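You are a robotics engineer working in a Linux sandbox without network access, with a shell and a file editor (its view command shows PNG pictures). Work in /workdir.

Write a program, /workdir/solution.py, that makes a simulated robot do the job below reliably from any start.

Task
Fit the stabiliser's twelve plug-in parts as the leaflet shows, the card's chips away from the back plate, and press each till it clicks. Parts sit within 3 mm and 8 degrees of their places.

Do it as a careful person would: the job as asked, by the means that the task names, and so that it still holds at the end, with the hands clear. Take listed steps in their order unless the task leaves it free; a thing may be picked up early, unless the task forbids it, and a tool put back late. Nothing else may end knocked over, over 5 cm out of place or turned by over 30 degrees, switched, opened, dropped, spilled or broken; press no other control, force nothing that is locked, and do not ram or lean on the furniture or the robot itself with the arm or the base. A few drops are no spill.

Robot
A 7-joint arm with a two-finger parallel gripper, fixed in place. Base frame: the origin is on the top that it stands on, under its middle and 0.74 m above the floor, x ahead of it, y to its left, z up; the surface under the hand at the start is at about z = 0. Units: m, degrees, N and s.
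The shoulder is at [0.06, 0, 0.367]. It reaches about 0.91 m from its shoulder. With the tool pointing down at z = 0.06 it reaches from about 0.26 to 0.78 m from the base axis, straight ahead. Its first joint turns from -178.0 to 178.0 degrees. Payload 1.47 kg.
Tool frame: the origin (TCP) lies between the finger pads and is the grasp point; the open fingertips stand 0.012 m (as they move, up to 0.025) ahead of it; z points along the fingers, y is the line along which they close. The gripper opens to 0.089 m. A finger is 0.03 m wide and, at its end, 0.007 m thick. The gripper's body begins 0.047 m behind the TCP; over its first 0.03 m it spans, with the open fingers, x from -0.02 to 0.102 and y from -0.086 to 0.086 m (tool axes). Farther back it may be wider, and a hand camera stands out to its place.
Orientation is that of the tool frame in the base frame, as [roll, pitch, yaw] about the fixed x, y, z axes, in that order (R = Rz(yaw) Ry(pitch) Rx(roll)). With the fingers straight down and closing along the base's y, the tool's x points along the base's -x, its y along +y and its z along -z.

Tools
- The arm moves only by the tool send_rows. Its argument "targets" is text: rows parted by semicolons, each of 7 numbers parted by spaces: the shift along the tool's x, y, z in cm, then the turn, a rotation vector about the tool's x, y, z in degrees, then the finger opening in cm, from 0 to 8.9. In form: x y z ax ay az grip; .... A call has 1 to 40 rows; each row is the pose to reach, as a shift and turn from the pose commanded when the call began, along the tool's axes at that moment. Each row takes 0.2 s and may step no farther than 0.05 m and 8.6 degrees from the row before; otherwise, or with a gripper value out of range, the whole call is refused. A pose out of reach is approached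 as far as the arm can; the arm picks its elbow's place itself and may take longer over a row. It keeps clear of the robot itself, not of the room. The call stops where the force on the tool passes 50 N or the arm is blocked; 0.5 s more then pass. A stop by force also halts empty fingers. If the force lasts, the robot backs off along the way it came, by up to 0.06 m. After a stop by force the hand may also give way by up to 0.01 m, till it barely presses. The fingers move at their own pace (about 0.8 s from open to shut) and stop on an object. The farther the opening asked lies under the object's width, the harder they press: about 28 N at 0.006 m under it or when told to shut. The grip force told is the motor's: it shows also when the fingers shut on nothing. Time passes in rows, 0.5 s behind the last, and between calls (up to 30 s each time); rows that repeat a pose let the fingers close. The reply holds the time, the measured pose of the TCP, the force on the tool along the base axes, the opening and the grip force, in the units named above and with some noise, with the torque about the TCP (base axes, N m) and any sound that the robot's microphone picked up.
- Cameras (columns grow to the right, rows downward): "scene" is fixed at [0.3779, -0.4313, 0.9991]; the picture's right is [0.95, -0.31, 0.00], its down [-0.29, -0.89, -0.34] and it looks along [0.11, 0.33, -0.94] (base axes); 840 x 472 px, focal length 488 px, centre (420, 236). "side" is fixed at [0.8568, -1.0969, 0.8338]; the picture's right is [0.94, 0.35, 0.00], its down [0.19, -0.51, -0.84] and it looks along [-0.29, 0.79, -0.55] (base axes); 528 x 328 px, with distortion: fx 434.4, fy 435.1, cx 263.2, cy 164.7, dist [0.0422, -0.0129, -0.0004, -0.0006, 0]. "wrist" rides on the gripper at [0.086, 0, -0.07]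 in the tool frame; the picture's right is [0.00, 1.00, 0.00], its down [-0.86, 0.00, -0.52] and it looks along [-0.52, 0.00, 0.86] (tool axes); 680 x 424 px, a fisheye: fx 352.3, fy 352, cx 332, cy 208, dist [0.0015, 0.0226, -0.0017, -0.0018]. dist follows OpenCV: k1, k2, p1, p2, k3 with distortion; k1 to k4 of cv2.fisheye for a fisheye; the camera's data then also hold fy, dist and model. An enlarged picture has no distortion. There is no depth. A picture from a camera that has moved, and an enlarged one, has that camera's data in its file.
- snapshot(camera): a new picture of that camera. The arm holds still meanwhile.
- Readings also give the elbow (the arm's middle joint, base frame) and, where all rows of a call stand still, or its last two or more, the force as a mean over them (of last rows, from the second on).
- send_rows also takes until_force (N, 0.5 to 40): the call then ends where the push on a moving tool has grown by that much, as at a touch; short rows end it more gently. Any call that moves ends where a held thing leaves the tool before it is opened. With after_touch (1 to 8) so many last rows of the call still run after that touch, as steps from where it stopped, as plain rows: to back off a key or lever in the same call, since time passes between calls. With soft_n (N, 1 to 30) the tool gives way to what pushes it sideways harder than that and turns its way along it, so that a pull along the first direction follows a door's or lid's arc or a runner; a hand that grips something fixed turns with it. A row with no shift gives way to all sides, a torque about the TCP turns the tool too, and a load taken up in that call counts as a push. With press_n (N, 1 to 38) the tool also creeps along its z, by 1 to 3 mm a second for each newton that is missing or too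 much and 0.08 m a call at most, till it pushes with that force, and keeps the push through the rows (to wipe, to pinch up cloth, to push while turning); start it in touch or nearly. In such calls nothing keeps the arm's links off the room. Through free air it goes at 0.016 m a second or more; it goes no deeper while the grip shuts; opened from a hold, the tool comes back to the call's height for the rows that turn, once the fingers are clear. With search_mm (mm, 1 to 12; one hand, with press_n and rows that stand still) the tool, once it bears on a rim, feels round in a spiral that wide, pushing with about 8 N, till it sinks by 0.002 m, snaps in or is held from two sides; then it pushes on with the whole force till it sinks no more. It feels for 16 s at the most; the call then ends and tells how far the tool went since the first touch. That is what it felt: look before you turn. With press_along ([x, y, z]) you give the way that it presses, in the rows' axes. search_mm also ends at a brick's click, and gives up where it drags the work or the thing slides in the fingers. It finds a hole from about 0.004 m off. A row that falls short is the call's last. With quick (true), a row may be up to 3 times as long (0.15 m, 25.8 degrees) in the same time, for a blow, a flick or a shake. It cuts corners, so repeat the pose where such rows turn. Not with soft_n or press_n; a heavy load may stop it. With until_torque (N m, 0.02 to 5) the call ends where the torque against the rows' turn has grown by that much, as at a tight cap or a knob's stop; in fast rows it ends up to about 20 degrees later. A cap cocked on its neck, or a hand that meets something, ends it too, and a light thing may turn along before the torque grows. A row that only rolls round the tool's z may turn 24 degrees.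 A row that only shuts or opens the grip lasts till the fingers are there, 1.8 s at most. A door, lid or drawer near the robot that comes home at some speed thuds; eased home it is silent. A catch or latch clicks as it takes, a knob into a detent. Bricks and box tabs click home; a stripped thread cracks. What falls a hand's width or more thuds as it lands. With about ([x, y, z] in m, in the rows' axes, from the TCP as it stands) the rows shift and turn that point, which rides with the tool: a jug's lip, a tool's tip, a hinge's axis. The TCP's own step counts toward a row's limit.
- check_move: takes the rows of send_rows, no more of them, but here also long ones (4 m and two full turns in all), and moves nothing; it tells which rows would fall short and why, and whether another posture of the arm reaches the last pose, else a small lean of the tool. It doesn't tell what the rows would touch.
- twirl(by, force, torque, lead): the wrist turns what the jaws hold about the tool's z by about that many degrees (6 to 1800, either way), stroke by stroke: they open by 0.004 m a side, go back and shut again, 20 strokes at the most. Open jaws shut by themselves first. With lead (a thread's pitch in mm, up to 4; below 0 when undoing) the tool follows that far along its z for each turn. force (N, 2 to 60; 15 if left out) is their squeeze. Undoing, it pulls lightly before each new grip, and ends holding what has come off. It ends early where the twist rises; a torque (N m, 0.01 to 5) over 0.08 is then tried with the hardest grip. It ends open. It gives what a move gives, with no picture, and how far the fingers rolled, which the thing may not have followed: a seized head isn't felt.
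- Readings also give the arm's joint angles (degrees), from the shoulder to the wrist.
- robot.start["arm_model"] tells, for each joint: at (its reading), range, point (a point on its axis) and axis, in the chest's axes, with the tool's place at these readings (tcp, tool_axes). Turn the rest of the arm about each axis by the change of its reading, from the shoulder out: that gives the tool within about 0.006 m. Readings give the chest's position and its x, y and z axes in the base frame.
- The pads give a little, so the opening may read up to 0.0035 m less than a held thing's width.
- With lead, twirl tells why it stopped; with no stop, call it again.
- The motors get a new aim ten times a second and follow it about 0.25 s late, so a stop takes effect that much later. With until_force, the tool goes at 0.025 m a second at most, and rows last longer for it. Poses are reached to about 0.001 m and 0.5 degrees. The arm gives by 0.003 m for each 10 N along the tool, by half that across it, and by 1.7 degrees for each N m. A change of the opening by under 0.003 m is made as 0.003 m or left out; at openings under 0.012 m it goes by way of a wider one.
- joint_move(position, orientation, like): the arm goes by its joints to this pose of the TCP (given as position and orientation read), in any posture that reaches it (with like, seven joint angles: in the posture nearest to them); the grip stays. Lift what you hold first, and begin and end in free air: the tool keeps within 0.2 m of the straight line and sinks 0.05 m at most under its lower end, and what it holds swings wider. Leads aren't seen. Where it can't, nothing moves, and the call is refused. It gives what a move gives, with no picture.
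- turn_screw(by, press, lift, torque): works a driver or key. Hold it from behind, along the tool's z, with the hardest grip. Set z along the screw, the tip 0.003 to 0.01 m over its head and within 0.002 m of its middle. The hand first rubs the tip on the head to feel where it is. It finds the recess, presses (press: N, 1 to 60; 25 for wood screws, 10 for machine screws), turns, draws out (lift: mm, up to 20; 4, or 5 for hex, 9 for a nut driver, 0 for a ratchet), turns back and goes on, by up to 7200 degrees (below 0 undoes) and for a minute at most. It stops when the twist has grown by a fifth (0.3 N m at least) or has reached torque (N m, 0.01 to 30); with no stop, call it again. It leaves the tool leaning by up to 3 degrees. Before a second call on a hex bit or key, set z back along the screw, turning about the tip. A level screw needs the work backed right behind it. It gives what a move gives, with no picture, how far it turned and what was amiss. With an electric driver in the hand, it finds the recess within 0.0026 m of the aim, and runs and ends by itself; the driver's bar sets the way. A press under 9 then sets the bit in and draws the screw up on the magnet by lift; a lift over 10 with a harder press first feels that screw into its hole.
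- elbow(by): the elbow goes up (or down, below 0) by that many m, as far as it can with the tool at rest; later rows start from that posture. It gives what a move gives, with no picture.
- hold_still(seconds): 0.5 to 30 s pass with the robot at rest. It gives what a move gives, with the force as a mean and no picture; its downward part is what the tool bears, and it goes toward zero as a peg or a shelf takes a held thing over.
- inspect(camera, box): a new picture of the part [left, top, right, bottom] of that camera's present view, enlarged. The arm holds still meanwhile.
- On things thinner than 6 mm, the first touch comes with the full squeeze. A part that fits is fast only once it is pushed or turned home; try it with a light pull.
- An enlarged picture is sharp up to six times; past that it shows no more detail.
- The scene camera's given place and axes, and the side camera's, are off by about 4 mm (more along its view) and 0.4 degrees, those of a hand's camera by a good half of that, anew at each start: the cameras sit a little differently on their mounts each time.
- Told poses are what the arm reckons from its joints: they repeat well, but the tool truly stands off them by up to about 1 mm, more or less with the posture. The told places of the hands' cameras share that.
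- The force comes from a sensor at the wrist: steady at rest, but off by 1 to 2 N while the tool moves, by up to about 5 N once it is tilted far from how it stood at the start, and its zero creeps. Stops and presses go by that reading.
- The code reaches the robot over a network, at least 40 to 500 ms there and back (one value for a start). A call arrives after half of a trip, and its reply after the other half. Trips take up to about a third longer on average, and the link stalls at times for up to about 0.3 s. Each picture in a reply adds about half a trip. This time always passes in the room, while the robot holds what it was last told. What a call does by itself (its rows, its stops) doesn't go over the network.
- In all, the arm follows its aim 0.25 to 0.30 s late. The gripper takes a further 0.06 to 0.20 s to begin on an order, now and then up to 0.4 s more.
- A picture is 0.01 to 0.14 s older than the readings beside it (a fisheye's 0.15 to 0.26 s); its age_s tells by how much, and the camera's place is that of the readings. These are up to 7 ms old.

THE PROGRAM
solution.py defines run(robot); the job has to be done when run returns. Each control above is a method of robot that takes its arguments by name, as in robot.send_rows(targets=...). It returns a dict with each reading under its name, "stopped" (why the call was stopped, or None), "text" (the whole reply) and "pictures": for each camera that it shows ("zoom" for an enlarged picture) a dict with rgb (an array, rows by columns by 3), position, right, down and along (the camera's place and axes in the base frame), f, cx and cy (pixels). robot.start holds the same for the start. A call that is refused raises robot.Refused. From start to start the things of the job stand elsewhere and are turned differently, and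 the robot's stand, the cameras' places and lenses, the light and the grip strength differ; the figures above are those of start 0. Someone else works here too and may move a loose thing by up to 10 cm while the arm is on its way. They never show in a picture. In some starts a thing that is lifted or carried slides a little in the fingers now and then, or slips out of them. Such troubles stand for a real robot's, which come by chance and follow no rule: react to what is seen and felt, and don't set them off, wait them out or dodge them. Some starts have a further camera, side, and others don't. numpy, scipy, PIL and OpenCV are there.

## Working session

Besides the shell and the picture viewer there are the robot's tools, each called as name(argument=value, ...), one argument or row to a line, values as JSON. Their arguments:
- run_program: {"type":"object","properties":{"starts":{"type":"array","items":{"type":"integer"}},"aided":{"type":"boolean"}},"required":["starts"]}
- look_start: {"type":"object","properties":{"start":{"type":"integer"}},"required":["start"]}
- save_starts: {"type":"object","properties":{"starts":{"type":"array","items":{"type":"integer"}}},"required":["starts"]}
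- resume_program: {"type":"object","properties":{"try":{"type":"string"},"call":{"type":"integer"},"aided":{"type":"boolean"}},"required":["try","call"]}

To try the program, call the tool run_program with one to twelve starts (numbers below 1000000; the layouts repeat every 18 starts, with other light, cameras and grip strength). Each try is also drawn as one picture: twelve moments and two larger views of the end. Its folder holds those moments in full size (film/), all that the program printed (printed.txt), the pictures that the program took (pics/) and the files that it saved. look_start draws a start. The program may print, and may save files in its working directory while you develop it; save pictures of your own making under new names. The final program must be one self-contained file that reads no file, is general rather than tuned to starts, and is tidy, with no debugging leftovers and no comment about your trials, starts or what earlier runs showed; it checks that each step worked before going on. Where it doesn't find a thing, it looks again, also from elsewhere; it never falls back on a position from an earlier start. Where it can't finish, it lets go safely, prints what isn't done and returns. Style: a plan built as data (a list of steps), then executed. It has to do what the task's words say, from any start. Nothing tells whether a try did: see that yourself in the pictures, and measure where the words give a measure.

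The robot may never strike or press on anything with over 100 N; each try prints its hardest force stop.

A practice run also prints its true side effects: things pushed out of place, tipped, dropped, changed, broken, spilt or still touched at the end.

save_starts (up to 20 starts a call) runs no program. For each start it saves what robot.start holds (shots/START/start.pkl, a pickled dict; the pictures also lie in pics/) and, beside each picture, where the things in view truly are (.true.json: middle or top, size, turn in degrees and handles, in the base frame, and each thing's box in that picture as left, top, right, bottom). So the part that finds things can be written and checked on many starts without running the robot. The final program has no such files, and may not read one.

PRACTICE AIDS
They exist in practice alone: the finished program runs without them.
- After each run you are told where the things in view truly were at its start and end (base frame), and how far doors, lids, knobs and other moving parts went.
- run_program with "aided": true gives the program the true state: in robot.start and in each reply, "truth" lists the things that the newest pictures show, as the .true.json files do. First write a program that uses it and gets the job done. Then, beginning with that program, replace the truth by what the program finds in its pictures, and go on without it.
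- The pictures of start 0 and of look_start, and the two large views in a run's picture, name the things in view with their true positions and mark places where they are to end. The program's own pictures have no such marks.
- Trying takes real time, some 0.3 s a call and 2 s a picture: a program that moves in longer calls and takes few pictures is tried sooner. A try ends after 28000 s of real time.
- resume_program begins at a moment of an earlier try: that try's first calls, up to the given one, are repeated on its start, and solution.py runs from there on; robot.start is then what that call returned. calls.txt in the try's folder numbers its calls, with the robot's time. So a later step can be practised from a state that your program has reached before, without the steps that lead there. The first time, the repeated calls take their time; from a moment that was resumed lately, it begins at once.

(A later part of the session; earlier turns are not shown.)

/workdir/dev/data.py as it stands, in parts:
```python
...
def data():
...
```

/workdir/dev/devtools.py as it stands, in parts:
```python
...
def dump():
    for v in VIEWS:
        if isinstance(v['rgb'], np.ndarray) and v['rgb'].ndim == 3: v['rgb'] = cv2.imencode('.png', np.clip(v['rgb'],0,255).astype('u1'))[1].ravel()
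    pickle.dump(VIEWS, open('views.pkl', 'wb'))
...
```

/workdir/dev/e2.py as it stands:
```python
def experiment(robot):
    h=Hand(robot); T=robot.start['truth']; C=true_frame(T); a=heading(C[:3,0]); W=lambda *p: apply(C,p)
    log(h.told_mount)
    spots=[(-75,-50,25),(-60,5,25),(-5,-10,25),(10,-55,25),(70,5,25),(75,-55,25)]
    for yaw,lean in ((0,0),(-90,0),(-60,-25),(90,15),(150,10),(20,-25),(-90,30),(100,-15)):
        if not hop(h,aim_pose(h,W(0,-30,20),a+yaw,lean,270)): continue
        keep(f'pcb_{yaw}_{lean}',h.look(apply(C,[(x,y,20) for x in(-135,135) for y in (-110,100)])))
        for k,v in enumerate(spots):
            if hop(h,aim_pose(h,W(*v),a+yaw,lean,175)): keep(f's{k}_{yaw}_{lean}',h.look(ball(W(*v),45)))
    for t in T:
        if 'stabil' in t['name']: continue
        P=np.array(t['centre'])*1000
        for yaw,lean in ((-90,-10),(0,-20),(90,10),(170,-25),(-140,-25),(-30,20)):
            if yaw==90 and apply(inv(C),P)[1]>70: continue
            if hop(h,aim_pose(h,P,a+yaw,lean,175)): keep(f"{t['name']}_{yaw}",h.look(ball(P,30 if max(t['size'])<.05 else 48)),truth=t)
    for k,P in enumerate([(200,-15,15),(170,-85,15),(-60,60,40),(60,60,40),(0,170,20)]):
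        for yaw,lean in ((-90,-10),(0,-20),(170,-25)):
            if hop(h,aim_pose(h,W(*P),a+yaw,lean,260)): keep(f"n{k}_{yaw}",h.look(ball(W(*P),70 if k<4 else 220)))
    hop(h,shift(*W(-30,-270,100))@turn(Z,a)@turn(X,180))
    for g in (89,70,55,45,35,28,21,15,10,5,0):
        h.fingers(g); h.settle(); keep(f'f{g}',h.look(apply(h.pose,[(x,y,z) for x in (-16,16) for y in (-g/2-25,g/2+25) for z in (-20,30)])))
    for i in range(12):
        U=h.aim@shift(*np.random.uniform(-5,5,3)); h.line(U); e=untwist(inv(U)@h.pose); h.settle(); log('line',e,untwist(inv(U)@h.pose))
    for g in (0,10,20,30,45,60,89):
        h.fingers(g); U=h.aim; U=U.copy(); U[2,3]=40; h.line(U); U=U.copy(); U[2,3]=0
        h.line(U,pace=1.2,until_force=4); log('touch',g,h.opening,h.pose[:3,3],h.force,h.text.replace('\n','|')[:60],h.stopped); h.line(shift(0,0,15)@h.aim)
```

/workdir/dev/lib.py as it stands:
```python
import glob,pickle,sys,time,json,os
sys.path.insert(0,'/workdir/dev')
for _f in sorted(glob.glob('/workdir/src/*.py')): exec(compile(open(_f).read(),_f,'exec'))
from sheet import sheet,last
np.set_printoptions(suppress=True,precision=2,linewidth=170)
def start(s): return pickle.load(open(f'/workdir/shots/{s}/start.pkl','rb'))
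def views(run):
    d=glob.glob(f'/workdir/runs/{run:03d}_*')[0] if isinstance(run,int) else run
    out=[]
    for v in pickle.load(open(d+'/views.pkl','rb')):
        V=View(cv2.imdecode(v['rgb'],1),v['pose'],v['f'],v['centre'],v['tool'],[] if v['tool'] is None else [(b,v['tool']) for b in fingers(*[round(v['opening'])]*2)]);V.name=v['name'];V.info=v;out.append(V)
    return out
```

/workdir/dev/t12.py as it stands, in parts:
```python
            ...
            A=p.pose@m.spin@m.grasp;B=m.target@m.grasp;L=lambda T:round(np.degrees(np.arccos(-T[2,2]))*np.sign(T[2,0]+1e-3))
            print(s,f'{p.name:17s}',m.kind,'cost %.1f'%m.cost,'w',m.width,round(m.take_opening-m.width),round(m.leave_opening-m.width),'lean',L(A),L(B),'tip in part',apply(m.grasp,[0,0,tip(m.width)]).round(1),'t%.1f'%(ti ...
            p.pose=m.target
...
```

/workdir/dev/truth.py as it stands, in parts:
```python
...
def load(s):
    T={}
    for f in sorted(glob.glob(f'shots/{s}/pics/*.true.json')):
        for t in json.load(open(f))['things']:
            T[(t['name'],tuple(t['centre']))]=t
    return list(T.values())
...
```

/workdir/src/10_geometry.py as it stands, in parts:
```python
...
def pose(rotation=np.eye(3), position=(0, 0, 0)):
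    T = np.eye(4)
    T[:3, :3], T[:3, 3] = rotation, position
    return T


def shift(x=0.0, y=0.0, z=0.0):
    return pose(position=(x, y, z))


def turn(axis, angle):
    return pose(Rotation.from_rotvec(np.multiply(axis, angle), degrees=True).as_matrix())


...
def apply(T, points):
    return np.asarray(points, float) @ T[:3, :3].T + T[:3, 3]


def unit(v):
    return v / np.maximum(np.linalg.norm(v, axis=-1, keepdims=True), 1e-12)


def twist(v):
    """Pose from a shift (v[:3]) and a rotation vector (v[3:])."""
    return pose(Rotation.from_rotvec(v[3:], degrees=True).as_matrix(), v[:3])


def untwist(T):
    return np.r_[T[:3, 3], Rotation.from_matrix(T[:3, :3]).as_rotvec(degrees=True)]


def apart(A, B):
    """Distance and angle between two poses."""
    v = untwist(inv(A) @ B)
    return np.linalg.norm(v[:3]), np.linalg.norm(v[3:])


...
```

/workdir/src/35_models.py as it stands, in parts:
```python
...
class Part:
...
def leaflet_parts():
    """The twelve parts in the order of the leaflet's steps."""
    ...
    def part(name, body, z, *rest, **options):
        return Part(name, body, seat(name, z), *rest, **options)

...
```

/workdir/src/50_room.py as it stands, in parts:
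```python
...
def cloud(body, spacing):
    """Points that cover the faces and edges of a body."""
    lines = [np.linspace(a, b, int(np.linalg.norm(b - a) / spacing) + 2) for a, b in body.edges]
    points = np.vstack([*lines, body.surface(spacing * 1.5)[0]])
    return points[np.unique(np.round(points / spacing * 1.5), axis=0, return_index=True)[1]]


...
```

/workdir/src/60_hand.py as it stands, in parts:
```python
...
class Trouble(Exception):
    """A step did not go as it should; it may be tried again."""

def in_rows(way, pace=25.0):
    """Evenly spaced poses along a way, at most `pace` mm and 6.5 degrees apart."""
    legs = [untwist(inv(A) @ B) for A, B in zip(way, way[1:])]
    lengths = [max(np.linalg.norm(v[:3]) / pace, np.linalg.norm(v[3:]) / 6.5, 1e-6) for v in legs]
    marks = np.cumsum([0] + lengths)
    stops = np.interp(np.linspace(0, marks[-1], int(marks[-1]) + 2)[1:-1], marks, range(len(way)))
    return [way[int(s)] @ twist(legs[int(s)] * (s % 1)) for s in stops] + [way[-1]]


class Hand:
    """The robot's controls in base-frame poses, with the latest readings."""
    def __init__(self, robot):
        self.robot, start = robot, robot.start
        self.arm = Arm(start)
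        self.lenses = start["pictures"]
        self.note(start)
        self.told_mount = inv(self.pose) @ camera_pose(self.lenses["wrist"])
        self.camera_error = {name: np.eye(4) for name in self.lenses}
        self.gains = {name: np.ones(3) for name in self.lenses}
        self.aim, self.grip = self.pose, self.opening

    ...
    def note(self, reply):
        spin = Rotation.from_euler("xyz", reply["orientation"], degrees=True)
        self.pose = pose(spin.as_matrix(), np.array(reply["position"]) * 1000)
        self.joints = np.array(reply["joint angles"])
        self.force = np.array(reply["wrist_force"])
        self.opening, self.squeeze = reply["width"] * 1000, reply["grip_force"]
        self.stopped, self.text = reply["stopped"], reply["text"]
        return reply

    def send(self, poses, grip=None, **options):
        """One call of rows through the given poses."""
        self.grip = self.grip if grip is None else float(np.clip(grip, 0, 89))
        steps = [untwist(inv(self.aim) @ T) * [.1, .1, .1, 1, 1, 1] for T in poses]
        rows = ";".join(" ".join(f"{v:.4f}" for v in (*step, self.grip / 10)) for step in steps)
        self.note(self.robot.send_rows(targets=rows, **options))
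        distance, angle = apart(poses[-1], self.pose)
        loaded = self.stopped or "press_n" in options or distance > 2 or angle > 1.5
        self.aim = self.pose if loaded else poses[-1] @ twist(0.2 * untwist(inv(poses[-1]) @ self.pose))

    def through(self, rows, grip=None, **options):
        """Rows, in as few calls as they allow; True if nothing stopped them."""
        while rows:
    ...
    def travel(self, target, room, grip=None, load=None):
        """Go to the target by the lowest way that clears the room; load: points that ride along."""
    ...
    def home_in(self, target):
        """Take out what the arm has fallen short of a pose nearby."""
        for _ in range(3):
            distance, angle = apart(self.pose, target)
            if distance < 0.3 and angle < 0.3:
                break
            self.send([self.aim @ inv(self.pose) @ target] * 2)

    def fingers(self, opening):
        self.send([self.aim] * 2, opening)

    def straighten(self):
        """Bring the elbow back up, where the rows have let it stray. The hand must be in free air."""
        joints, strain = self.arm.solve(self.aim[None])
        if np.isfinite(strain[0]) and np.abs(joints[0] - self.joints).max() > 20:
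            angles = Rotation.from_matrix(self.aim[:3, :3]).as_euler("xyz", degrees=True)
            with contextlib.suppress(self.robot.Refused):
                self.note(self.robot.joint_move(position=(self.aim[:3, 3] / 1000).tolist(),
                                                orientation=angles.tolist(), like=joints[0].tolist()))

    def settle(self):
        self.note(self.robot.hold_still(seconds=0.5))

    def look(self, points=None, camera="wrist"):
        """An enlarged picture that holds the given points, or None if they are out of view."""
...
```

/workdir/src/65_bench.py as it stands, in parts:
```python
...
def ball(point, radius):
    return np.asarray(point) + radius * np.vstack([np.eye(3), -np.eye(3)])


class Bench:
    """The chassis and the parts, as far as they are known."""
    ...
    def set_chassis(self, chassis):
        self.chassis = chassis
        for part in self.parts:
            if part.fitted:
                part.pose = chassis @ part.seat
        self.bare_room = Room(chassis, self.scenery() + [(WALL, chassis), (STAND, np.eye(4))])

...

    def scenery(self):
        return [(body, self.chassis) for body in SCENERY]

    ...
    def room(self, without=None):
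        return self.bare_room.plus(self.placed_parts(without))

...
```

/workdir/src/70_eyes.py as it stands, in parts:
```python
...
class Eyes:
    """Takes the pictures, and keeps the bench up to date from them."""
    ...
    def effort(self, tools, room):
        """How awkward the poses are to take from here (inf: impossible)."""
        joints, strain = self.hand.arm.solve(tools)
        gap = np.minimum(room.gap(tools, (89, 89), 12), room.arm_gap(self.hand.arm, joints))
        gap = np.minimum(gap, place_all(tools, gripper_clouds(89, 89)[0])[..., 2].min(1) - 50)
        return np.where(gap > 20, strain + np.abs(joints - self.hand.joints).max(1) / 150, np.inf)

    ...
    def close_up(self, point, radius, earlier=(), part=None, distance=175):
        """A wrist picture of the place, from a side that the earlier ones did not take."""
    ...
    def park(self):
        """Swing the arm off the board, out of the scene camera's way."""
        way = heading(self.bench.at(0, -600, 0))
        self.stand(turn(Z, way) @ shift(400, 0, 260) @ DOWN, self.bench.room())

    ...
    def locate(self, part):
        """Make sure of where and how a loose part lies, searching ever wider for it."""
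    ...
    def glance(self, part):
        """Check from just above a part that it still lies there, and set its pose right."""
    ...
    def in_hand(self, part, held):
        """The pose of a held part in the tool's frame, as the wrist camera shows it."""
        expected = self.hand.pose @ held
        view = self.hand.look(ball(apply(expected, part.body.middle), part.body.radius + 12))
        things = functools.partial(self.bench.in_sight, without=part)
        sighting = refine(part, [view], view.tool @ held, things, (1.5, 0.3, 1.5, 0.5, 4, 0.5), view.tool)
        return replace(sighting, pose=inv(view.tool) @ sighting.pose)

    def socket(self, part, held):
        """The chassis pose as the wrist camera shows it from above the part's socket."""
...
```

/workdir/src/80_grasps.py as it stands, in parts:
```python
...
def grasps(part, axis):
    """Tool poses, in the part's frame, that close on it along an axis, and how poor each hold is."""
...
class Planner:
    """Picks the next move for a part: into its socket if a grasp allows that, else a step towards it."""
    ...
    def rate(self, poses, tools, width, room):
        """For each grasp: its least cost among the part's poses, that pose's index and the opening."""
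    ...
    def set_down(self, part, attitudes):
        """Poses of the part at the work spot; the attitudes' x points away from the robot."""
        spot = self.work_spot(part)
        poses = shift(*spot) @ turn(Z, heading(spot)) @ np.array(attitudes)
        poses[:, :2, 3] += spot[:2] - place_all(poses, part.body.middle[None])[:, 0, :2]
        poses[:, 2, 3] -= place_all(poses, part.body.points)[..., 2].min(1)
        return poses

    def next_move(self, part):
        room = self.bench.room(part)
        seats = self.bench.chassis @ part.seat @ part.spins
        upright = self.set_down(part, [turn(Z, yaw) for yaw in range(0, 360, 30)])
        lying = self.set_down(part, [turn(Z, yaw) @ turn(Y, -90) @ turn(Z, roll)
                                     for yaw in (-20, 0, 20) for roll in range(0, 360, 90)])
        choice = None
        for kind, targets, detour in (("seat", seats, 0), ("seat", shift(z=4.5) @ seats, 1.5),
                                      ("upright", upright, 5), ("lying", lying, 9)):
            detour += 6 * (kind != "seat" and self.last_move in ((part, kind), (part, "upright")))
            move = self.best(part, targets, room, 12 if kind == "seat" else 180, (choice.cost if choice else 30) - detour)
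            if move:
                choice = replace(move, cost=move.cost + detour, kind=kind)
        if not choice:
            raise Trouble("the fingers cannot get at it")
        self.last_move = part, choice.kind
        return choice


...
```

resume_program(
  try="010_start1",
  call=100,
)

```text
start 1: the program ran to its end; ended at 220 s after 14 calls; force stops 0; side effects: stab relay blue is still touched; picture: runs/011_start1/film.png
truly, at the start (base frame, m): blue relay middle [0.424, 0.12, 0.022], turned 22.0 degrees; orange relay middle [0.425, 0.046, 0.022], turned 20.0 degrees; black relay middle [0.65, -0.081, 0.022], turned 21.0 degrees; cartridge fuse middle [0.385, -0.046, 0.023], turned -45.0 degrees; cartridge fuse middle [0.336, 0.004, 0.023], turned -45.0 degrees; fuse cover middle [0.32, -0.066, 0.023], turned 33.0 degrees; control card middle [0.712, -0.25, 0.034], turned -45.0 degrees; green link block middle [0.75, -0.237, 0.018], turned -166.0 degrees; grey link block middle [0.488, -0.316, 0.018], turned -64.0 degrees; pilot lamp middle [0.675, -0.371, 0.019], turned -144.0 degrees; heat sink middle [0.778, -0.302, 0.016], turned -173.0 degrees; trimmer cap middle [0.725, -0.31, 0.019], turned 69.0 degrees; stabiliser chassis middle [0.539, -0.154, 0.036], turned -45.0 degrees; stabiliser job board middle [0.53, -0.163, 0.011], turned -45.0 degrees; stabiliser leaflet middle [0.721, 0.028, 0.133], turned -45.0 degrees
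truly, at the end (base frame, m): blue relay middle [0.482, -0.091, 0.048], turned -45.0 degrees; orange relay middle [0.425, 0.046, 0.022], turned 34.0 degrees; black relay middle [0.65, -0.081, 0.022], turned 23.0 degrees; cartridge fuse middle [0.385, -0.046, 0.023], turned -45.0 degrees; cartridge fuse middle [0.336, 0.004, 0.023], turned -45.0 degrees; fuse cover middle [0.32, -0.066, 0.023], turned 33.0 degrees; control card middle [0.712, -0.25, 0.034], turned -45.0 degrees; green link block middle [0.75, -0.237, 0.018], turned -166.0 degrees; grey link block middle [0.488, -0.316, 0.018], turned -64.0 degrees; pilot lamp middle [0.671, -0.373, 0.019], turned -156.0 degrees; heat sink middle [0.778, -0.303, 0.016], turned -173.0 degrees; trimmer cap middle [0.725, -0.31, 0.019], turned 69.0 degrees; stabiliser chassis middle [0.539, -0.154, 0.036], turned -45.0 degrees; stabiliser job board middle [0.53, -0.163, 0.011], turned -45.0 degrees; stabiliser leaflet middle [0.721, 0.028, 0.133], turned -45.0 degrees
0207 20.9 {'stopped': None, 'mean force': [-0.41, -0.06, -0.18], "joints allow a turn about the tool's z of": [100.0, -340.0]}
4 [0.4813, -0.0911, 0.0706] [-0.4, 0.0, 1.3] [0.1, 0.02, 0.01] 0.0207 21.1 {'stopped': None, 'mean force': [-0.6, 0.11, 1.25], "joints allow a turn about the tool's z of": [100.0, -340.0]}
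5 [0.4813, -0.0913, 0.0701] [-0.6, 0.0, 2.6] [0.08, 0.01, 0.01] 0.0207 21.4 {'stopped': None, 'mean force': [-0.51, -0.09, 2.37], "joints allow a turn about the tool's z of": [100.0, -340.0]}
6 [0.4813, -0.0913, 0.0692] [-1.1, 0.1, 3.7] [0.09, 0.04, 0.01] 0.0207 20.7 {'stopped': None, 'mean force': [-1.08, 0.13, 3.78], "joints allow a turn about the tool's z of": [100.0, -340.0]}
7 [0.4813, -0.0913, 0.0691] [-1.7, 0.2, 5.1] [0.08, 0.05, 0.01] 0.0207 20.6 {'stopped': None, 'mean force': [-1.73, 0.2, 5.12], "joints allow a turn about the tool's z of": [100.0, -340.0]}
8 [0.4814, -0.0912, 0.0687] [-2.4, 0.4, 6.9] [0.09, 0.09, 0.0] 0.0207 20.7 {'stopped': None, 'mean force': [-2.4, 0.5, 6.98], "joints allow a turn about the tool's z of": [100.0, -340.0]}
9 [0.4817, -0.0912, 0.0686] [-3.5, 0.8, 9.4] [0.08, 0.1, 0.0] 0.0207 21.2 {'stopped': None, 'mean force': [-3.41, 0.76, 9.29], "joints allow a turn about the tool's z of": [100.0, -340.0]}
10 [0.4817, -0.091, 0.0677] [-3.4, 0.8, 9.1] [0.08, 0.09, 0.0] 0.0207 20.9 {'stopped': None, 'mean force': [-3.36, 0.73, 9.15], "joints allow a turn about the tool's z of": [100.0, -340.0]}
11 [0.4817, -0.091, 0.0672] [-4.5, 0.9, 12.0] [0.08, 0.16, 0.02] 0.0207 20.7 {'stopped': None, 'mean force': [-4.47, 0.86, 11.87], "joints allow a turn about the tool's z of": [100.0, -340.0]}
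12 [0.4818, -0.091, 0.0671] [-4.9, 0.9, 12.9] [0.09, 0.17, 0.02] 0.0207 20.9 {'stopped': None, 'mean force': [-4.88, 0.92, 12.97], "joints allow a turn about the tool's z of": [100.0, -340.0]}
13 [0.4818, -0.091, 0.0667] [-5.6, 1.1, 14.7] [0.09, 0.2, 0.02] 0.0207 21.8 {'stopped': None, 'mean force': [-5.61, 1.0, 14.7], "joints allow a turn about the tool's z of": [100.0, -340.0]}
time_s: 219.8
position: [0.4818, -0.091, 0.0667]
orientation: [-180.0, -0.3, -135.2]
wrist_force: [-5.6, 1.1, 14.7]
mean force: [-5.61, 1.0, 14.7]
wrist_torque: [0.09, 0.2, 0.02]
width: 0.0207
grip_force: 21.8
joint angles: [-16.8, 24.8, 4.0, 135.9, -5.7, 19.7, 127.4]
elbow: [0.224, -0.046, 0.611]
joints allow a turn about the tool's z of: [100.0, -340.0]
chest position: [-0.0002, 0.0, 0.3671]
chest axes: [[1.0, 0.0, 0.0002], [0.0, 1.0, 0.0], [-0.0002, 0.0, 1.0]]
```

```bash
cd /workdir; cat > solution.py <<'EOF'
def run(robot):
    f=open('log.txt','w')
    for k in range(22):
        r=robot.send_rows(targets="0 0 0.1 0 0 0 1.45;0 0 0.1 0 0 0 1.45;0 0 0.1 0 0 0 1.45")
        print(k,r['position'],r['wrist_force'],r['wrist_torque'],r['width'],r['grip_force'],{k:v for k,v in r.items() if k not in ('text','pictures','position','orientation','wrist_force','wrist_torque','width','grip_force','joint angles','elbow','chest position','chest axes','time_s','mean force',"joints allow a turn about the tool's z of")},len(r['text'].split('\n')),file=f,flush=True)
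        if r['wrist_force'][2]>26: break
EOF
```

```text
(no output)
```

resume_program(
  try="010_start1",
  call=100,
)

```text
start 1: the program ran to its end; ended at 232 s after 22 calls; force stops 0; side effects: stab relay blue is still touched; picture: runs/012_start1/film.png
truly, at the start (base frame, m): blue relay middle [0.424, 0.12, 0.022], turned 22.0 degrees; orange relay middle [0.425, 0.046, 0.022], turned 20.0 degrees; black relay middle [0.65, -0.081, 0.022], turned 21.0 degrees; cartridge fuse middle [0.385, -0.046, 0.023], turned -45.0 degrees; cartridge fuse middle [0.336, 0.004, 0.023], turned -45.0 degrees; fuse cover middle [0.32, -0.066, 0.023], turned 33.0 degrees; control card middle [0.712, -0.25, 0.034], turned -45.0 degrees; green link block middle [0.75, -0.237, 0.018], turned -166.0 degrees; grey link block middle [0.488, -0.316, 0.018], turned -64.0 degrees; pilot lamp middle [0.675, -0.371, 0.019], turned -144.0 degrees; heat sink middle [0.778, -0.302, 0.016], turned -173.0 degrees; trimmer cap middle [0.725, -0.31, 0.019], turned 69.0 degrees; stabiliser chassis middle [0.539, -0.154, 0.036], turned -45.0 degrees; stabiliser job board middle [0.53, -0.163, 0.011], turned -45.0 degrees; stabiliser leaflet middle [0.721, 0.028, 0.133], turned -45.0 degrees
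truly, at the end (base frame, m): blue relay middle [0.483, -0.091, 0.045], turned -45.0 degrees; orange relay middle [0.425, 0.046, 0.022], turned 42.0 degrees; black relay middle [0.65, -0.081, 0.022], turned 24.0 degrees; cartridge fuse middle [0.386, -0.046, 0.023], turned -45.0 degrees; cartridge fuse middle [0.336, 0.004, 0.023], turned -45.0 degrees; fuse cover middle [0.321, -0.066, 0.023], turned 33.0 degrees; control card middle [0.712, -0.25, 0.034], turned -45.0 degrees; green link block middle [0.75, -0.238, 0.018], turned -166.0 degrees; grey link block middle [0.488, -0.316, 0.018], turned -64.0 degrees; pilot lamp middle [0.672, -0.373, 0.019], turned -156.0 degrees; heat sink middle [0.778, -0.303, 0.016], turned -173.0 degrees; trimmer cap middle [0.725, -0.31, 0.019], turned 69.0 degrees; stabiliser chassis middle [0.539, -0.154, 0.036], turned -45.0 degrees; stabiliser job board middle [0.531, -0.163, 0.011], turned -45.0 degrees; stabiliser leaflet middle [0.721, 0.028, 0.133], turned -45.0 degrees
```

```bash
cd /workdir; cat runs/012_start1/log.txt
```

```text
0 [0.4814, -0.0916, 0.0746] [-0.5, -0.5, -0.4] [0.07, -0.07, 0.01] 0.0207 21.6 {'stopped': None} 13
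1 [0.4814, -0.0915, 0.0735] [-0.3, -0.4, -0.4] [0.06, -0.05, 0.01] 0.0207 21.3 {'stopped': None} 13
2 [0.4813, -0.0914, 0.0726] [-0.1, -0.3, -0.3] [0.05, -0.02, 0.01] 0.0207 21.5 {'stopped': None} 13
3 [0.4811, -0.0914, 0.0711] [-0.5, 0.1, -0.3] [0.08, 0.01, 0.01] 0.0207 20.9 {'stopped': None} 13
4 [0.4812, -0.0913, 0.0706] [-0.4, 0.0, 1.3] [0.1, 0.02, 0.01] 0.0207 21.1 {'stopped': None} 13
5 [0.4811, -0.0914, 0.0701] [-0.6, 0.0, 2.6] [0.08, 0.01, 0.01] 0.0207 21.3 {'stopped': None} 13
6 [0.4813, -0.0912, 0.0695] [-1.1, 0.1, 3.7] [0.09, 0.04, 0.01] 0.0207 20.8 {'stopped': None} 13
7 [0.4813, -0.0912, 0.0694] [-1.7, 0.2, 5.1] [0.08, 0.05, 0.01] 0.0207 21.2 {'stopped': None} 13
8 [0.4814, -0.0911, 0.069] [-2.4, 0.4, 6.9] [0.09, 0.09, 0.0] 0.0207 21.3 {'stopped': None} 13
9 [0.4817, -0.0911, 0.0684] [-3.5, 0.8, 9.4] [0.08, 0.1, 0.0] 0.0207 21.1 {'stopped': None} 13
10 [0.4817, -0.0911, 0.068] [-3.4, 0.8, 9.1] [0.08, 0.09, 0.0] 0.0207 21.5 {'stopped': None} 13
11 [0.4817, -0.0911, 0.0675] [-4.4, 0.9, 12.0] [0.08, 0.18, 0.02] 0.0207 21.1 {'stopped': None} 13
12 [0.4819, -0.0911, 0.0672] [-4.8, 1.0, 13.0] [0.08, 0.18, 0.02] 0.0207 21.2 {'stopped': None} 13
13 [0.4819, -0.0911, 0.0668] [-5.5, 1.0, 14.8] [0.09, 0.2, 0.03] 0.0207 20.5 {'stopped': None} 13
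14 [0.482, -0.0911, 0.0637] [-4.3, 0.6, 10.8] [0.16, 0.07, 0.02] 0.0207 21.0 {'stopped': None, 'heard': 'snap'} 14
15 [0.482, -0.0911, 0.0637] [-5.3, 0.9, 13.5] [0.17, 0.08, 0.01] 0.0207 21.4 {'stopped': None} 13
16 [0.4821, -0.0911, 0.0637] [-6.3, 1.1, 15.9] [0.16, 0.09, 0.01] 0.0207 20.4 {'stopped': None} 13
17 [0.4821, -0.0911, 0.0637] [-7.2, 1.3, 18.2] [0.19, 0.12, 0.01] 0.0207 20.8 {'stopped': None} 13
18 [0.4822, -0.0911, 0.0636] [-7.1, 1.2, 18.2] [0.21, 0.12, 0.0] 0.0207 20.7 {'stopped': None} 13
19 [0.4823, -0.0912, 0.0636] [-8.4, 1.5, 20.7] [0.21, 0.11, 0.02] 0.0207 21.4 {'stopped': None} 13
20 [0.4823, -0.0912, 0.0634] [-9.1, 1.7, 22.4] [0.22, 0.14, 0.02] 0.0207 21.0 {'stopped': None} 13
21 [0.4824, -0.0913, 0.0631] [-10.0, 1.8, 24.9] [0.2, 0.2, 0.02] 0.0207 21.6 {'stopped': None} 13
```

```bash
cd /workdir; cat > solution.py <<'EOF'
import os
def run(robot):
    f=open('log.txt','w')
    print(os.getcwd(),os.path.exists('/workdir/src/10_geometry.py'),robot.start.keys(),file=f)
    def show(r): print(r['time_s'],r['position'],r['orientation'],r['wrist_force'],r['wrist_torque'],r['width'],r['grip_force'],{k:v for k,v in r.items() if k not in ('text','pictures','position','orientation','wrist_force','wrist_torque','width','grip_force','joint angles','elbow','chest position','chest axes','time_s','mean force',"joints allow a turn about the tool's z of")},file=f,flush=True)
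    show(robot.send_rows(targets="0 0 0 0 0 0 0;0 0 0 0 0 0 0"))
    show(robot.send_rows(targets="0.2 0.15 0 0 0 0 0;0.2 0.15 0 0 0 0 0"))
    r=robot.send_rows(targets=";".join(["0 0 0 0 0 0 0"]*3),press_n=22,search_mm=4)
    show(r);print(r['text'],file=f)
    show(robot.hold_still(seconds=0.5))
EOF
```

```text
(no output)
```

resume_program(
  try="010_start1",
  call=100,
)

```text
start 1: the program ran to its end; ended at 211 s after 4 calls; force stops 0; side effects: stab relay blue is still touched; picture: runs/013_start1/film.png
truly, at the start (base frame, m): blue relay middle [0.424, 0.12, 0.022], turned 22.0 degrees; orange relay middle [0.425, 0.046, 0.022], turned 20.0 degrees; black relay middle [0.65, -0.081, 0.022], turned 21.0 degrees; cartridge fuse middle [0.385, -0.046, 0.023], turned -45.0 degrees; cartridge fuse middle [0.336, 0.004, 0.023], turned -45.0 degrees; fuse cover middle [0.32, -0.066, 0.023], turned 33.0 degrees; control card middle [0.712, -0.25, 0.034], turned -45.0 degrees; green link block middle [0.75, -0.237, 0.018], turned -166.0 degrees; grey link block middle [0.488, -0.316, 0.018], turned -64.0 degrees; pilot lamp middle [0.675, -0.371, 0.019], turned -144.0 degrees; heat sink middle [0.778, -0.302, 0.016], turned -173.0 degrees; trimmer cap middle [0.725, -0.31, 0.019], turned 69.0 degrees; stabiliser chassis middle [0.539, -0.154, 0.036], turned -45.0 degrees; stabiliser job board middle [0.53, -0.163, 0.011], turned -45.0 degrees; stabiliser leaflet middle [0.721, 0.028, 0.133], turned -45.0 degrees
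truly, at the end (base frame, m): blue relay middle [0.482, -0.091, 0.045], turned -45.0 degrees; orange relay middle [0.425, 0.046, 0.022], turned 17.0 degrees; black relay middle [0.65, -0.081, 0.022], turned 21.0 degrees; cartridge fuse middle [0.385, -0.046, 0.023], turned -45.0 degrees; cartridge fuse middle [0.336, 0.004, 0.023], turned -45.0 degrees; fuse cover middle [0.32, -0.066, 0.023], turned 33.0 degrees; control card middle [0.712, -0.25, 0.034], turned -45.0 degrees; green link block middle [0.75, -0.237, 0.018], turned -166.0 degrees; grey link block middle [0.488, -0.316, 0.018], turned -64.0 degrees; pilot lamp middle [0.671, -0.373, 0.019], turned -156.0 degrees; heat sink middle [0.778, -0.302, 0.016], turned -173.0 degrees; trimmer cap middle [0.725, -0.31, 0.019], turned 69.0 degrees; stabiliser chassis middle [0.539, -0.154, 0.036], turned -45.0 degrees; stabiliser job board middle [0.53, -0.163, 0.011], turned -45.0 degrees; stabiliser leaflet middle [0.721, 0.028, 0.133], turned -45.0 degrees
```

```bash
cd /workdir; cat runs/013_start1/log.txt
```

```text
/workdir/runs/013_start1 True dict_keys(['stopped', 'text', 'time_s', 'position', 'orientation', 'wrist_force', 'wrist_torque', 'width', 'grip_force', 'joint angles', 'elbow', 'chest position', 'chest axes', '4.68 times; it has an f, cx and cy of its own', 'pictures', 'arm_model'])
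199.7 [0.4814, -0.0916, 0.0744] [-179.9, -0.3, -135.2] [-0.3, -0.6, -0.4] [0.08, -0.05, 0.0] 0.0207 27.2 {'stopped': None}
201.0 [0.479, -0.0918, 0.0756] [-179.9, -0.2, -135.2] [-0.4, -0.4, -0.3] [0.06, -0.06, 0.0] 0.0207 26.9 {'stopped': None}
209.4 [0.4811, -0.091, 0.0639] [-179.7, 0.2, -135.1] [0.6, -0.7, -1.9] [0.09, -0.08, -0.01] 0.0207 26.6 {'stopped': 'stopped in row 3: it sank and bears again, or is held from two sides; the commanded pose is now the measured one', 'the tool went since the first touch': [0.0004, 0.0004, -0.0055], 'heard': 'snap', 'stopped in row 3': 'it sank and bears again, or is held from two sides; the commanded pose is now the measured one'}
time_s: 209.4
position: [0.4811, -0.091, 0.0639]
orientation: [-179.7, 0.2, -135.1]
wrist_force: [0.6, -0.7, -1.9]
mean force: [0.24, 0.46, 7.35]
wrist_torque: [0.09, -0.08, -0.01]
width: 0.0207
grip_force: 26.6
joint angles: [-16.6, 25.1, 3.7, 136.5, -5.0, 18.2, 126.6]
elbow: [0.2249, -0.046, 0.6099]
joints allow a turn about the tool's z of: [100.0, -350.0]
the tool went since the first touch: [0.0004, 0.0004, -0.0055]
chest position: [-0.0001, 0.0, 0.3671]
chest axes: [[1.0, 0.0, 0.0], [0.0, 1.0, 0.0], [0.0, 0.0, 1.0]]
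heard: snap
stopped in row 3: it sank and bears again, or is held from two sides; the commanded pose is now the measured one
210.7 [0.4811, -0.091, 0.0639] [-179.7, 0.2, -135.1] [0.2, -0.7, -2.8] [0.08, -0.08, -0.02] 0.0207 26.5 {'stopped': None}
```

```bash
cd /workdir; cat dev/data.py; cat > dev/t14.py <<'EOF'
from data import *
D=data()
s=1
C,V=D[s];b=Bench(leaflet_parts());b.set_chassis(C)
for p in b.parts[:3]: p.fitted=True;p.pose=C@p.seat
p=b.parts[3];p.pose=C@p.nests[0]
P=Planner(Arm(start(s)),b);room=b.room(p)
tools,cost=grasps(p,0)
tp=np.array([apply(T,[0,0,tip(37.8)]) for T in tools])
sel=np.flatnonzero((tools[:,2,2]<-.999)&(np.abs(tp[:,1])<.1)&(np.abs(tp[:,2])<3.1))
for i in sel:
    print(tp[i],tools[i][:3,0],'%.2f'%cost[i],[ (room.gap((T@tools[i])[None],(37.8,37.8+sp),m)[0].round(1)) for T in (p.pose,C@p.seat) for sp,m,_ in P.SPACINGS])
EOF
timeout 250 python3 -u dev/t14.py
```

```text
from lib import *
def data():
    out={}
    for s,(C,V) in pickle.load(open('/workdir/dev/data.pkl','rb')).items():
        L=[]
        for v in V:
            w=View(cv2.imdecode(v['rgb'],1),v['pose'],v['f'],v['centre'],v['tool'],[] if v['tool'] is None else [(b,v['tool']) for b in fingers(89,89)]);w.name=v['name'];w.truth=v['truth'];L.append(w)
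        out[s]=C,L
    return out
[-0.  0.  1.] [0. 1. 0.] 2.07 [np.float32(2.9), np.float32(2.9), np.float32(2.9), np.float32(-1.9), np.float32(-1.9), np.float32(-1.9)]
[0. 0. 0.] [0. 1. 0.] 1.68 [np.float32(1.9), np.float32(1.9), np.float32(1.9), np.float32(-2.9), np.float32(-2.9), np.float32(-2.9)]
[ 0. -0. -1.] [0. 1. 0.] 1.16 [np.float32(0.9), np.float32(0.9), np.float32(0.9), np.float32(-3.9), np.float32(-3.9), np.float32(-3.9)]
[ 0. -0. -2.] [0. 1. 0.] 1.16 [np.float32(-0.1), np.float32(-0.1), np.float32(-0.1), np.float32(-4.9), np.float32(-4.9), np.float32(-4.9)]
[ 0. -0. -3.] [0. 1. 0.] 0.78 [np.float32(-1.1), np.float32(-1.1), np.float32(-1.1), np.float32(-5.9), np.float32(-5.9), np.float32(-5.9)]
[ 0. -0.  1.] [-0. -1.  0.] 2.07 [np.float32(2.9), np.float32(2.9), np.float32(2.9), np.float32(-1.9), np.float32(-1.9), np.float32(-1.9)]
[0. 0. 0.] [-0. -1.  0.] 1.68 [np.float32(1.9), np.float32(1.9), np.float32(1.9), np.float32(-2.9), np.float32(-2.9), np.float32(-2.9)]
[-0.  0. -1.] [-0. -1.  0.] 1.68 [np.float32(0.9), np.float32(0.9), np.float32(0.9), np.float32(-3.9), np.float32(-3.9), np.float32(-3.9)]
[-0.  0. -2.] [-0. -1.  0.] 1.16 [np.float32(-0.1), np.float32(-0.1), np.float32(-0.1), np.float32(-4.9), np.float32(-4.9), np.float32(-4.9)]
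[-0.  0. -3.] [-0. -1.  0.] 0.78 [np.float32(-1.1), np.float32(-1.1), np.float32(-1.1), np.float32(-5.9), np.float32(-5.9), np.float32(-5.9)]
```

```bash
cd /workdir; python3 - <<'EOF'
import re
p='src/60_hand.py';s=open(p).read()
s=s.replace('''        self.lenses = start["pictures"]
        self.note(start)
''','''        self.lenses = start["pictures"]
        self.clicks = 0
        self.note(start)
''')
s=s.replace('''        self.stopped, self.text = reply["stopped"], reply["text"]
        return reply
''','''        self.stopped = reply["stopped"]
        self.clicks += any(sound in str(reply.get("heard")) for sound in ("snap", "click"))
''')
s=s.replace('''        self.aim = self.pose if loaded else poses[-1] @ twist(0.2 * untwist(inv(poses[-1]) @ self.pose))
''','''        self.aim = self.pose if loaded else poses[-1] @ twist(0.2 * untwist(inv(poses[-1]) @ self.pose))
        if "left the tool" in str(self.stopped):
            raise Dropped("it slipped out of the fingers")
''')
s=s.replace('''

def in_rows(''','''

class Dropped(Trouble):
    """The fingers have lost what they held."""


def in_rows(''')
s=s.replace('''    def straighten(self):''','''    def press(self, force, **options):
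        """Push straight down with that force."""
        self.send([self.aim] * 8, press_n=force, press_along=(-self.aim[2, :3]).tolist(), **options)

    def straighten(self):''')
open(p,'w').write(s)
EOF
cat > src/90_job.py <<'EOF'

# --------------------------------------------------------------------------- handling the parts


def over(tool, height):
    """The tool drawn back, as nearly upward as lets the fingers slide off what is between them."""
    closing = tool[:3, 1]
    return shift(*height * unit(Z - closing[2] * closing)) @ tool


class Fitter:
    """Moves the parts from where they lie into their sockets."""

    def __init__(self, robot, parts):
        self.hand = Hand(robot)
        self.bench = Bench(parts)
        self.eyes = Eyes(self.hand, self.bench)
        self.planner = Planner(self.hand.arm, self.bench)
        self.held = None    # the pose, in the tool's frame, of the part between the fingers

    def fit(self, part):
        """Get a part into its socket, with as many new holds and new tries as that takes."""
        trouble = None
        for _ in range(14):
            try:
                self.eyes.locate(part)
                if self.bench.in_mouth(part):
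                    return self.press_home(part)
                move = self.planner.next_move(part)
                self.pick(part, move)
                if move.kind == "seat":
                    return self.insert(part, move)
                self.put_down(part, move.target, move.leave_opening)
            except (Trouble, self.hand.robot.Refused) as error:
                trouble = error
                print(f"{part.name}: {trouble}")
                self.let_go(part)
        raise Trouble(trouble or "no hold on it suits its socket")

    def pick(self, part, move):
        hand = self.hand
        hand.travel(over(part.pose @ move.spin @ move.grasp, 45), self.bench.room(), move.take_opening)
        hand.straighten()
        hand.settle()
        self.eyes.glance(part)
        tool = part.pose @ move.spin @ move.grasp
        hand.line(over(tool, 30), pace=10)
        if not hand.line(over(tool, 2), pace=4, until_force=5):
            raise Trouble("the fingers met something on their way down")
        hand.home_in(over(tool, 2))
        short = hand.aim @ inv(hand.pose)
        hand.through([short @ over(tool, height) for height in (1.3, 0.6, 0, 0)], until_force=3)
        off = untwist(inv(hand.pose) @ tool)
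        hand.fingers(0)
        if not -min(3.8, move.width - 0.6) < hand.opening - move.width < 1.5:
            raise Trouble("the fingers did not close on it")
        self.held = twist(off * [1, 0, 1, 0, 1, 0]) @ inv(move.grasp)
        part.pose = None
        hand.line(over(hand.aim, 25), pace=6)

    def carry(self, part, target):
        """Bring the held part to a pose, and see there how it sits in the fingers."""
        self.hand.travel(target @ inv(self.held), self.bench.room(), load=apply(self.held, cloud(part.body, 4)))
        self.hand.settle()
        self.held = self.eyes.in_hand(part, self.held)

    def release(self, part, opening):
        part.pose = self.hand.pose @ self.held
        self.held = None
        self.hand.fingers(opening)
        self.hand.line(over(self.hand.aim, 45), pace=10)

    def put_down(self, part, target, opening):
        hand = self.hand
        self.carry(part, shift(z=20) @ target)
        tool = target @ inv(self.held)
        if hand.line(shift(z=3) @ tool, pace=4, until_force=4):
            hand.through([shift(z=z) @ tool for z in np.arange(2.5, -8, -0.4)], until_force=2)
        self.release(part, opening)

    def insert(self, part, move):
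        hand, bench = self.hand, self.bench
        spin = pose((inv(bench.chassis @ part.seat) @ move.target)[:3, :3])
        clicks = hand.clicks
        for _ in range(3):
            self.carry(part, shift(z=part.travel + 12) @ bench.chassis @ part.seat @ spin)
            seat = self.eyes.socket(part, self.held) @ part.seat @ spin
            mouth = shift(z=part.travel + 3) @ seat @ inv(self.held)
            if hand.line(mouth, pace=4, until_force=5):
                hand.home_in(mouth)
            hand.press(24, search_mm=4)
            height = (hand.pose @ self.held)[2, 3] - seat[2, 3]
            if hand.clicks > clicks or height < part.travel - 2:
                break
            hand.line(shift(z=12) @ hand.aim, pace=4)
        else:
            raise Trouble("it does not go into its socket")
        self.release(part, move.leave_opening)
        if hand.clicks == clicks:
            return self.press_home(part)
        self.confirm(part)

    def press_home(self, part):
        """Press a part that stands in its socket's mouth down with the shut fingertips."""
        hand, bench = self.hand, self.bench
        top = apply(part.seat, part.body.middle + Z * (part.body.high - part.body.middle))
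        tools = np.array([bench.chassis @ shift(*top) @ turn(Z, yaw) @ DOWN @ shift(z=-tip(0))
                          for yaw in range(0, 360, 45)])
        room = bench.room(part)
        cost = self.planner.rate(np.eye(4)[None], tools, 0, room)[0]
        if not np.isfinite(cost.min()):
            raise Trouble("the fingertips cannot get at it")
        tool = tools[cost.argmin()]
        clicks = hand.clicks
        hand.travel(shift(z=part.travel + 20) @ tool, bench.room(), grip=0)
        hand.line(tool, pace=2, until_force=3)
        hand.press(30)
        height = hand.pose[2, 3] - tool[2, 3]
        hand.line(shift(z=45) @ hand.aim, pace=10)
        hand.fingers(60)
        if hand.clicks == clicks and abs(height) > 1.3:
            raise Trouble("it does not click home")
        self.confirm(part)

    def confirm(self, part):
        part.pose = self.bench.chassis @ part.seat
        if not self.eyes.seated(part):
            raise Trouble("it is not seen in its place")
        part.fitted = True

    def let_go(self, part):
        """After trouble: put down what the fingers still hold, and draw them back."""
        hand = self.hand
        if self.held is not None and hand.opening > 0.6:
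            with contextlib.suppress(Trouble):
                hand.line(shift(z=25) @ hand.aim, pace=6)
                attitudes = [turn(Z, yaw) @ pose((hand.pose @ self.held)[:3, :3]) for yaw in range(0, 360, 30)]
                targets = self.planner.set_down(part, attitudes)
                target = targets[self.eyes.effort(shift(z=80) @ targets @ inv(self.held), self.bench.room()).argmin()]
                self.put_down(part, target, hand.opening + 12)
        self.held = None
        hand.fingers(hand.opening + 6)
        hand.line(over(hand.aim, max(110 - hand.aim[2, 3], 10)), pace=10)

    def finish(self):
        self.eyes.park()
EOF
cat > src/99_run.py <<'EOF'


# --------------------------------------------------------------------------- the job


def make_plan(fitter, parts):
    """The job as a list of steps: what each is called, and the action that does it."""
    return [
        ("find the stabiliser", fitter.eyes.calibrate),
        ("look over the loose parts", fitter.eyes.survey),
        *((f"fit the {part.name}", functools.partial(fitter.fit, part)) for part in parts),
        ("take the hand clear", fitter.finish),
    ]


def run(robot):
    parts = leaflet_parts()
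    fitter = Fitter(robot, parts)
    plan = make_plan(fitter, parts)
    for number, (name, action) in enumerate(plan):
        try:
            action()
        except (Trouble, robot.Refused) as trouble:
            print(f"Could not {name}: {trouble}.")
            print("Not done:", "; ".join(name for name, _ in plan[number:]))
            return
    print("All twelve parts are fitted.")
EOF
python3 - <<'EOF'
p='/workdir/src/70_eyes.py';s=open(p).read()
s=s.replace('''        return replace(sighting, pose=inv(view.tool) @ sighting.pose)
''','''        seen = inv(view.tool) @ sighting.pose
        distance, angle = apart(held @ shift(*part.body.middle), seen @ shift(*part.body.middle))
        trust = 0 if sighting.outline < 0.4 else 1 if distance > 2.5 or angle > 5 else 0.5
        return held @ twist(trust * untwist(inv(held) @ seen))
''')
s+='''
    def seated(self, part):
        """Whether close-ups show the part in its seat."""
        things = functools.partial(self.bench.in_sight, without=part)
        self.hand.settle()
        views = [self.hand.look(ball(part.place, part.body.radius + 14))]
        for more in (False, True, True):
            if more:
                views.append(self.close_up(part.place, part.body.radius + 14, views, part))
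            sighting = refine(part, views, part.pose, things, (1.5, 1.5, 1.5, 1, 1, 1))
            if sighting.outline > 0.45 and apart(part.pose, sighting.pose)[0] < 2.5:
                return True
        return False
'''
open(p,'w').write(s)
p='/workdir/src/65_bench.py';s=open(p).read()
s=s.replace('''    def scenery(self):''','''    def in_mouth(self, part):
        """Whether the part stands upright in or on its own socket."""
        seat = self.chassis @ part.seat
        off = part.place - apply(seat, part.body.middle)
        return np.hypot(*off[:2]) < 2.5 and off[2] < part.travel + 1 and part.angle(seat, part.pose) < 12

    def scenery(self):''')
open(p,'w').write(s)
EOF
cat > dev/spy.py <<'EOF'

# ---- development only: logging and checkpoints around the real program
import pickle, time, traceback, os
LOG = open('log.txt', 'w'); CALLS = open('spy.txt', 'w')
np.set_printoptions(suppress=True, precision=1, linewidth=200)
class S: n = 0; t = 0; truth = None; F = None; views = []; last = None
def log(*a): print(f'{S.n:4d}', *a, file=LOG, flush=True)
class Spy:
    def __init__(self, robot): self._r = robot; self.start = robot.start; self.Refused = robot.Refused
    def __getattr__(self, name):
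        def call(**k):
            S.n += 1
            try: r = getattr(self._r, name)(**k)
            except self.Refused as e: log('REFUSED', name, e); raise
            if 'truth' in r: S.truth = r['truth']
            S.last = r
            o = {a: b for a, b in k.items() if a not in ('targets', 'press_along', 'position', 'orientation', 'like')}
            line = f"{name} {k['targets'].count(';')+1 if 'targets' in k else ''} {o} t={r.get('time_s')} p={np.array(r['position'])*1000} F={r['wrist_force']} w={r['width']*1000:.1f}/{r['grip_force']} {r.get('heard','')} {str(r['stopped'] or '').split('; the comm')[0]} {r.get('the tool went since the first touch','')}"
            print(S.n, line, file=CALLS, flush=True)
            if 'heard' in r or 'press_n' in k or (r['stopped'] and 'until_force' not in k): log('   *', line[line.index('{'):])
            return r
        return call
def spy(cls, name, after=None, before=None):
    f = getattr(cls, name)
    def g(self, *a, **k):
        b = before(self, *a, **k) if before else None
        r = f(self, *a, **k)
        if after: after(self, r, b, *a, **k)
        return r
    setattr(cls, name, g)
def true_place(part, near):
    if not S.truth: return ''
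    c = [np.array(t['centre']) * 1000 for t in S.truth if t['name'] == part.name or 'cartr' in t['name'] and part.name.endswith('fuse')]
    return 'truth-est %s' % (min(c, key=lambda p: np.linalg.norm(p - near)) - near) if c else ''
def local(p): return apply(inv(S.F.bench.chassis), p)
_refine = refine
def refine(*a, **k):
    S.sighting = _refine(*a, **k); return S.sighting
_identify = identify
def identify(part, views, near, bench):
    s = _identify(part, views, near, bench)
    if views[0].tool is not None: S.ident = getattr(S, 'ident', []) + ['%.2f/%.2f/%.2f' % (s.outline, s.merit, s.cover)]
    return s
def checkpoint(F, part):
    h = F.hand
    pickle.dump(dict(n=S.n, err=h.camera_error, gains=h.gains, told=h.told_mount, arm=h.arm.__dict__, aim=h.aim, grip=h.grip, chassis=F.bench.chassis,
                     lenses={k: {a: (b if a != 'rgb' else np.zeros(b.shape[:2] + (0,))) for a, b in v.items()} for k, v in h.lenses.items()},
                     parts=[(p.pose, p.fitted) for p in F.bench.parts]), open(f'ck{S.n}.pkl', 'wb'))
def _study(self, r, b, part):
    log(' study', r, S.ident, 'at', local(part.place), 'up', (part.pose[2, :3] * 10).round().astype(int), true_place(part, part.place)); S.ident = []
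S.ident = []
spy(Eyes, 'locate', before=lambda self, part: (checkpoint(S.F, part), log(part.name.upper(), 'real %d' % (time.time() - S.t)), setattr(S, 'ident', [])))
spy(Eyes, 'study', _study)
spy(Eyes, 'survey', lambda self, r, b: log(' survey; missing', [p.name for p in self.bench.parts if p.pose is None]))
spy(Eyes, 'sweep', lambda self, r, b: log(' sweep; missing', [p.name for p in self.bench.parts if p.pose is None]))
def _lean(T): return round(np.degrees(np.arccos(np.clip(-T[2, 2], -1, 1))) * np.sign(T[2, 0] + 1e-3))
spy(Planner, 'next_move', lambda self, m, b, p: log(' move', m.kind, 'cost %.1f' % m.cost, 'w', m.width, round(m.take_opening - m.width), round(m.leave_opening - m.width),
    'lean', _lean(p.pose @ m.spin @ m.grasp), _lean(m.target @ m.grasp), 'tip', apply(m.grasp, [0, 0, tip(m.width)])))
spy(Eyes, 'glance', lambda self, r, b, p: log(' glance %.2f' % S.sighting.outline, p.place - b), lambda self, p: p.place)
spy(Fitter, 'pick', lambda self, r, b, p, m: log(' picked %.1f %.0fN' % (self.hand.opening, self.hand.squeeze)))
def _in_hand(self, r, b, p, held):
    seen = inv(self.hand.pose) @ S.sighting.pose; m = p.body.middle
    log(' in hand %.2f' % S.sighting.outline, apply(seen, m) - apply(held, m), untwist(seen @ inv(held))[3:], 'used', apply(r, m) - apply(held, m), true_place(p, apply(self.hand.pose @ r, m)))
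spy(Eyes, 'in_hand', _in_hand)
spy(Eyes, 'socket', lambda self, r, b, p, held: log(' socket', untwist(inv(self.bench.chassis) @ r)))
spy(Eyes, 'seated', lambda self, r, b, p: log(' seated', r, '%.2f' % S.sighting.outline, untwist(inv(p.pose) @ S.sighting.pose), true_place(p, p.place)))
spy(Fitter, 'release', before=lambda self, p, o: log(' release; off seat' if np.linalg.norm(local((self.hand.pose @ self.held)[:3, 3]) - p.seat[:3, 3]) < 30 else ' release; at',
    local((self.hand.pose @ self.held)[:3, 3]) - p.seat[:3, 3], self.hand.force))
spy(Fitter, 'press_home', before=lambda self, p: log(' press home'))
_print = print
def print(*a, **k):
    if 'file' not in k: log('SAID', *a)
    _print(*a, **k)
_init = Fitter.__init__
def init(self, robot, parts):
    if RESUME:
        c = pickle.load(open(RESUME, 'rb')); robot.start = dict(robot.start, pictures=c['lenses']); S.n = c['n']
    _init(self, robot, parts); S.F = self
    if RESUME:
        h = self.hand; h.camera_error, h.gains, h.told_mount, h.aim, h.grip = c['err'], c['gains'], c['told'], c['aim'], c['grip']; h.arm.__dict__.update(c['arm'])
        for p, (T, f) in zip(parts, c['parts']): p.pose, p.fitted = T, f
        self.bench.set_chassis(c['chassis'])
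Fitter.__init__ = init
_plan = make_plan
def make_plan(fitter, parts):
    plan = _plan(fitter, parts)
    if RESUME: plan = plan[2 + sum(p.fitted for p in parts):]
    return plan[:STEPS]
_run = run
def run(robot):
    S.t = time.time()
    try: _run(Spy(robot))
    except Exception: log(traceback.format_exc()); _print(traceback.format_exc()[-500:])
    log('END real %d' % (time.time() - S.t))
EOF
cat > dev/mk.sh <<'EOF'
#!/bin/bash
# mk.sh [run_dir call [steps]] : spied build, optionally resuming from a checkpoint
cd /workdir
cat src/*.py dev/spy.py > solution.py
if [ -n "$1" ]; then echo "RESUME='/workdir/runs/$1/ck$2.pkl'; STEPS=${3:-99}" >> solution.py; ls runs/$1/ck$2.pkl; else echo "RESUME=None; STEPS=99" >> solution.py; fi
[ -n "$EXTRA" ] && cat $EXTRA >> solution.py
python3 -c "import ast;ast.parse(open('solution.py').read())"
EOF
chmod +x dev/mk.sh; dev/mk.sh
```

```text
(no output)
```

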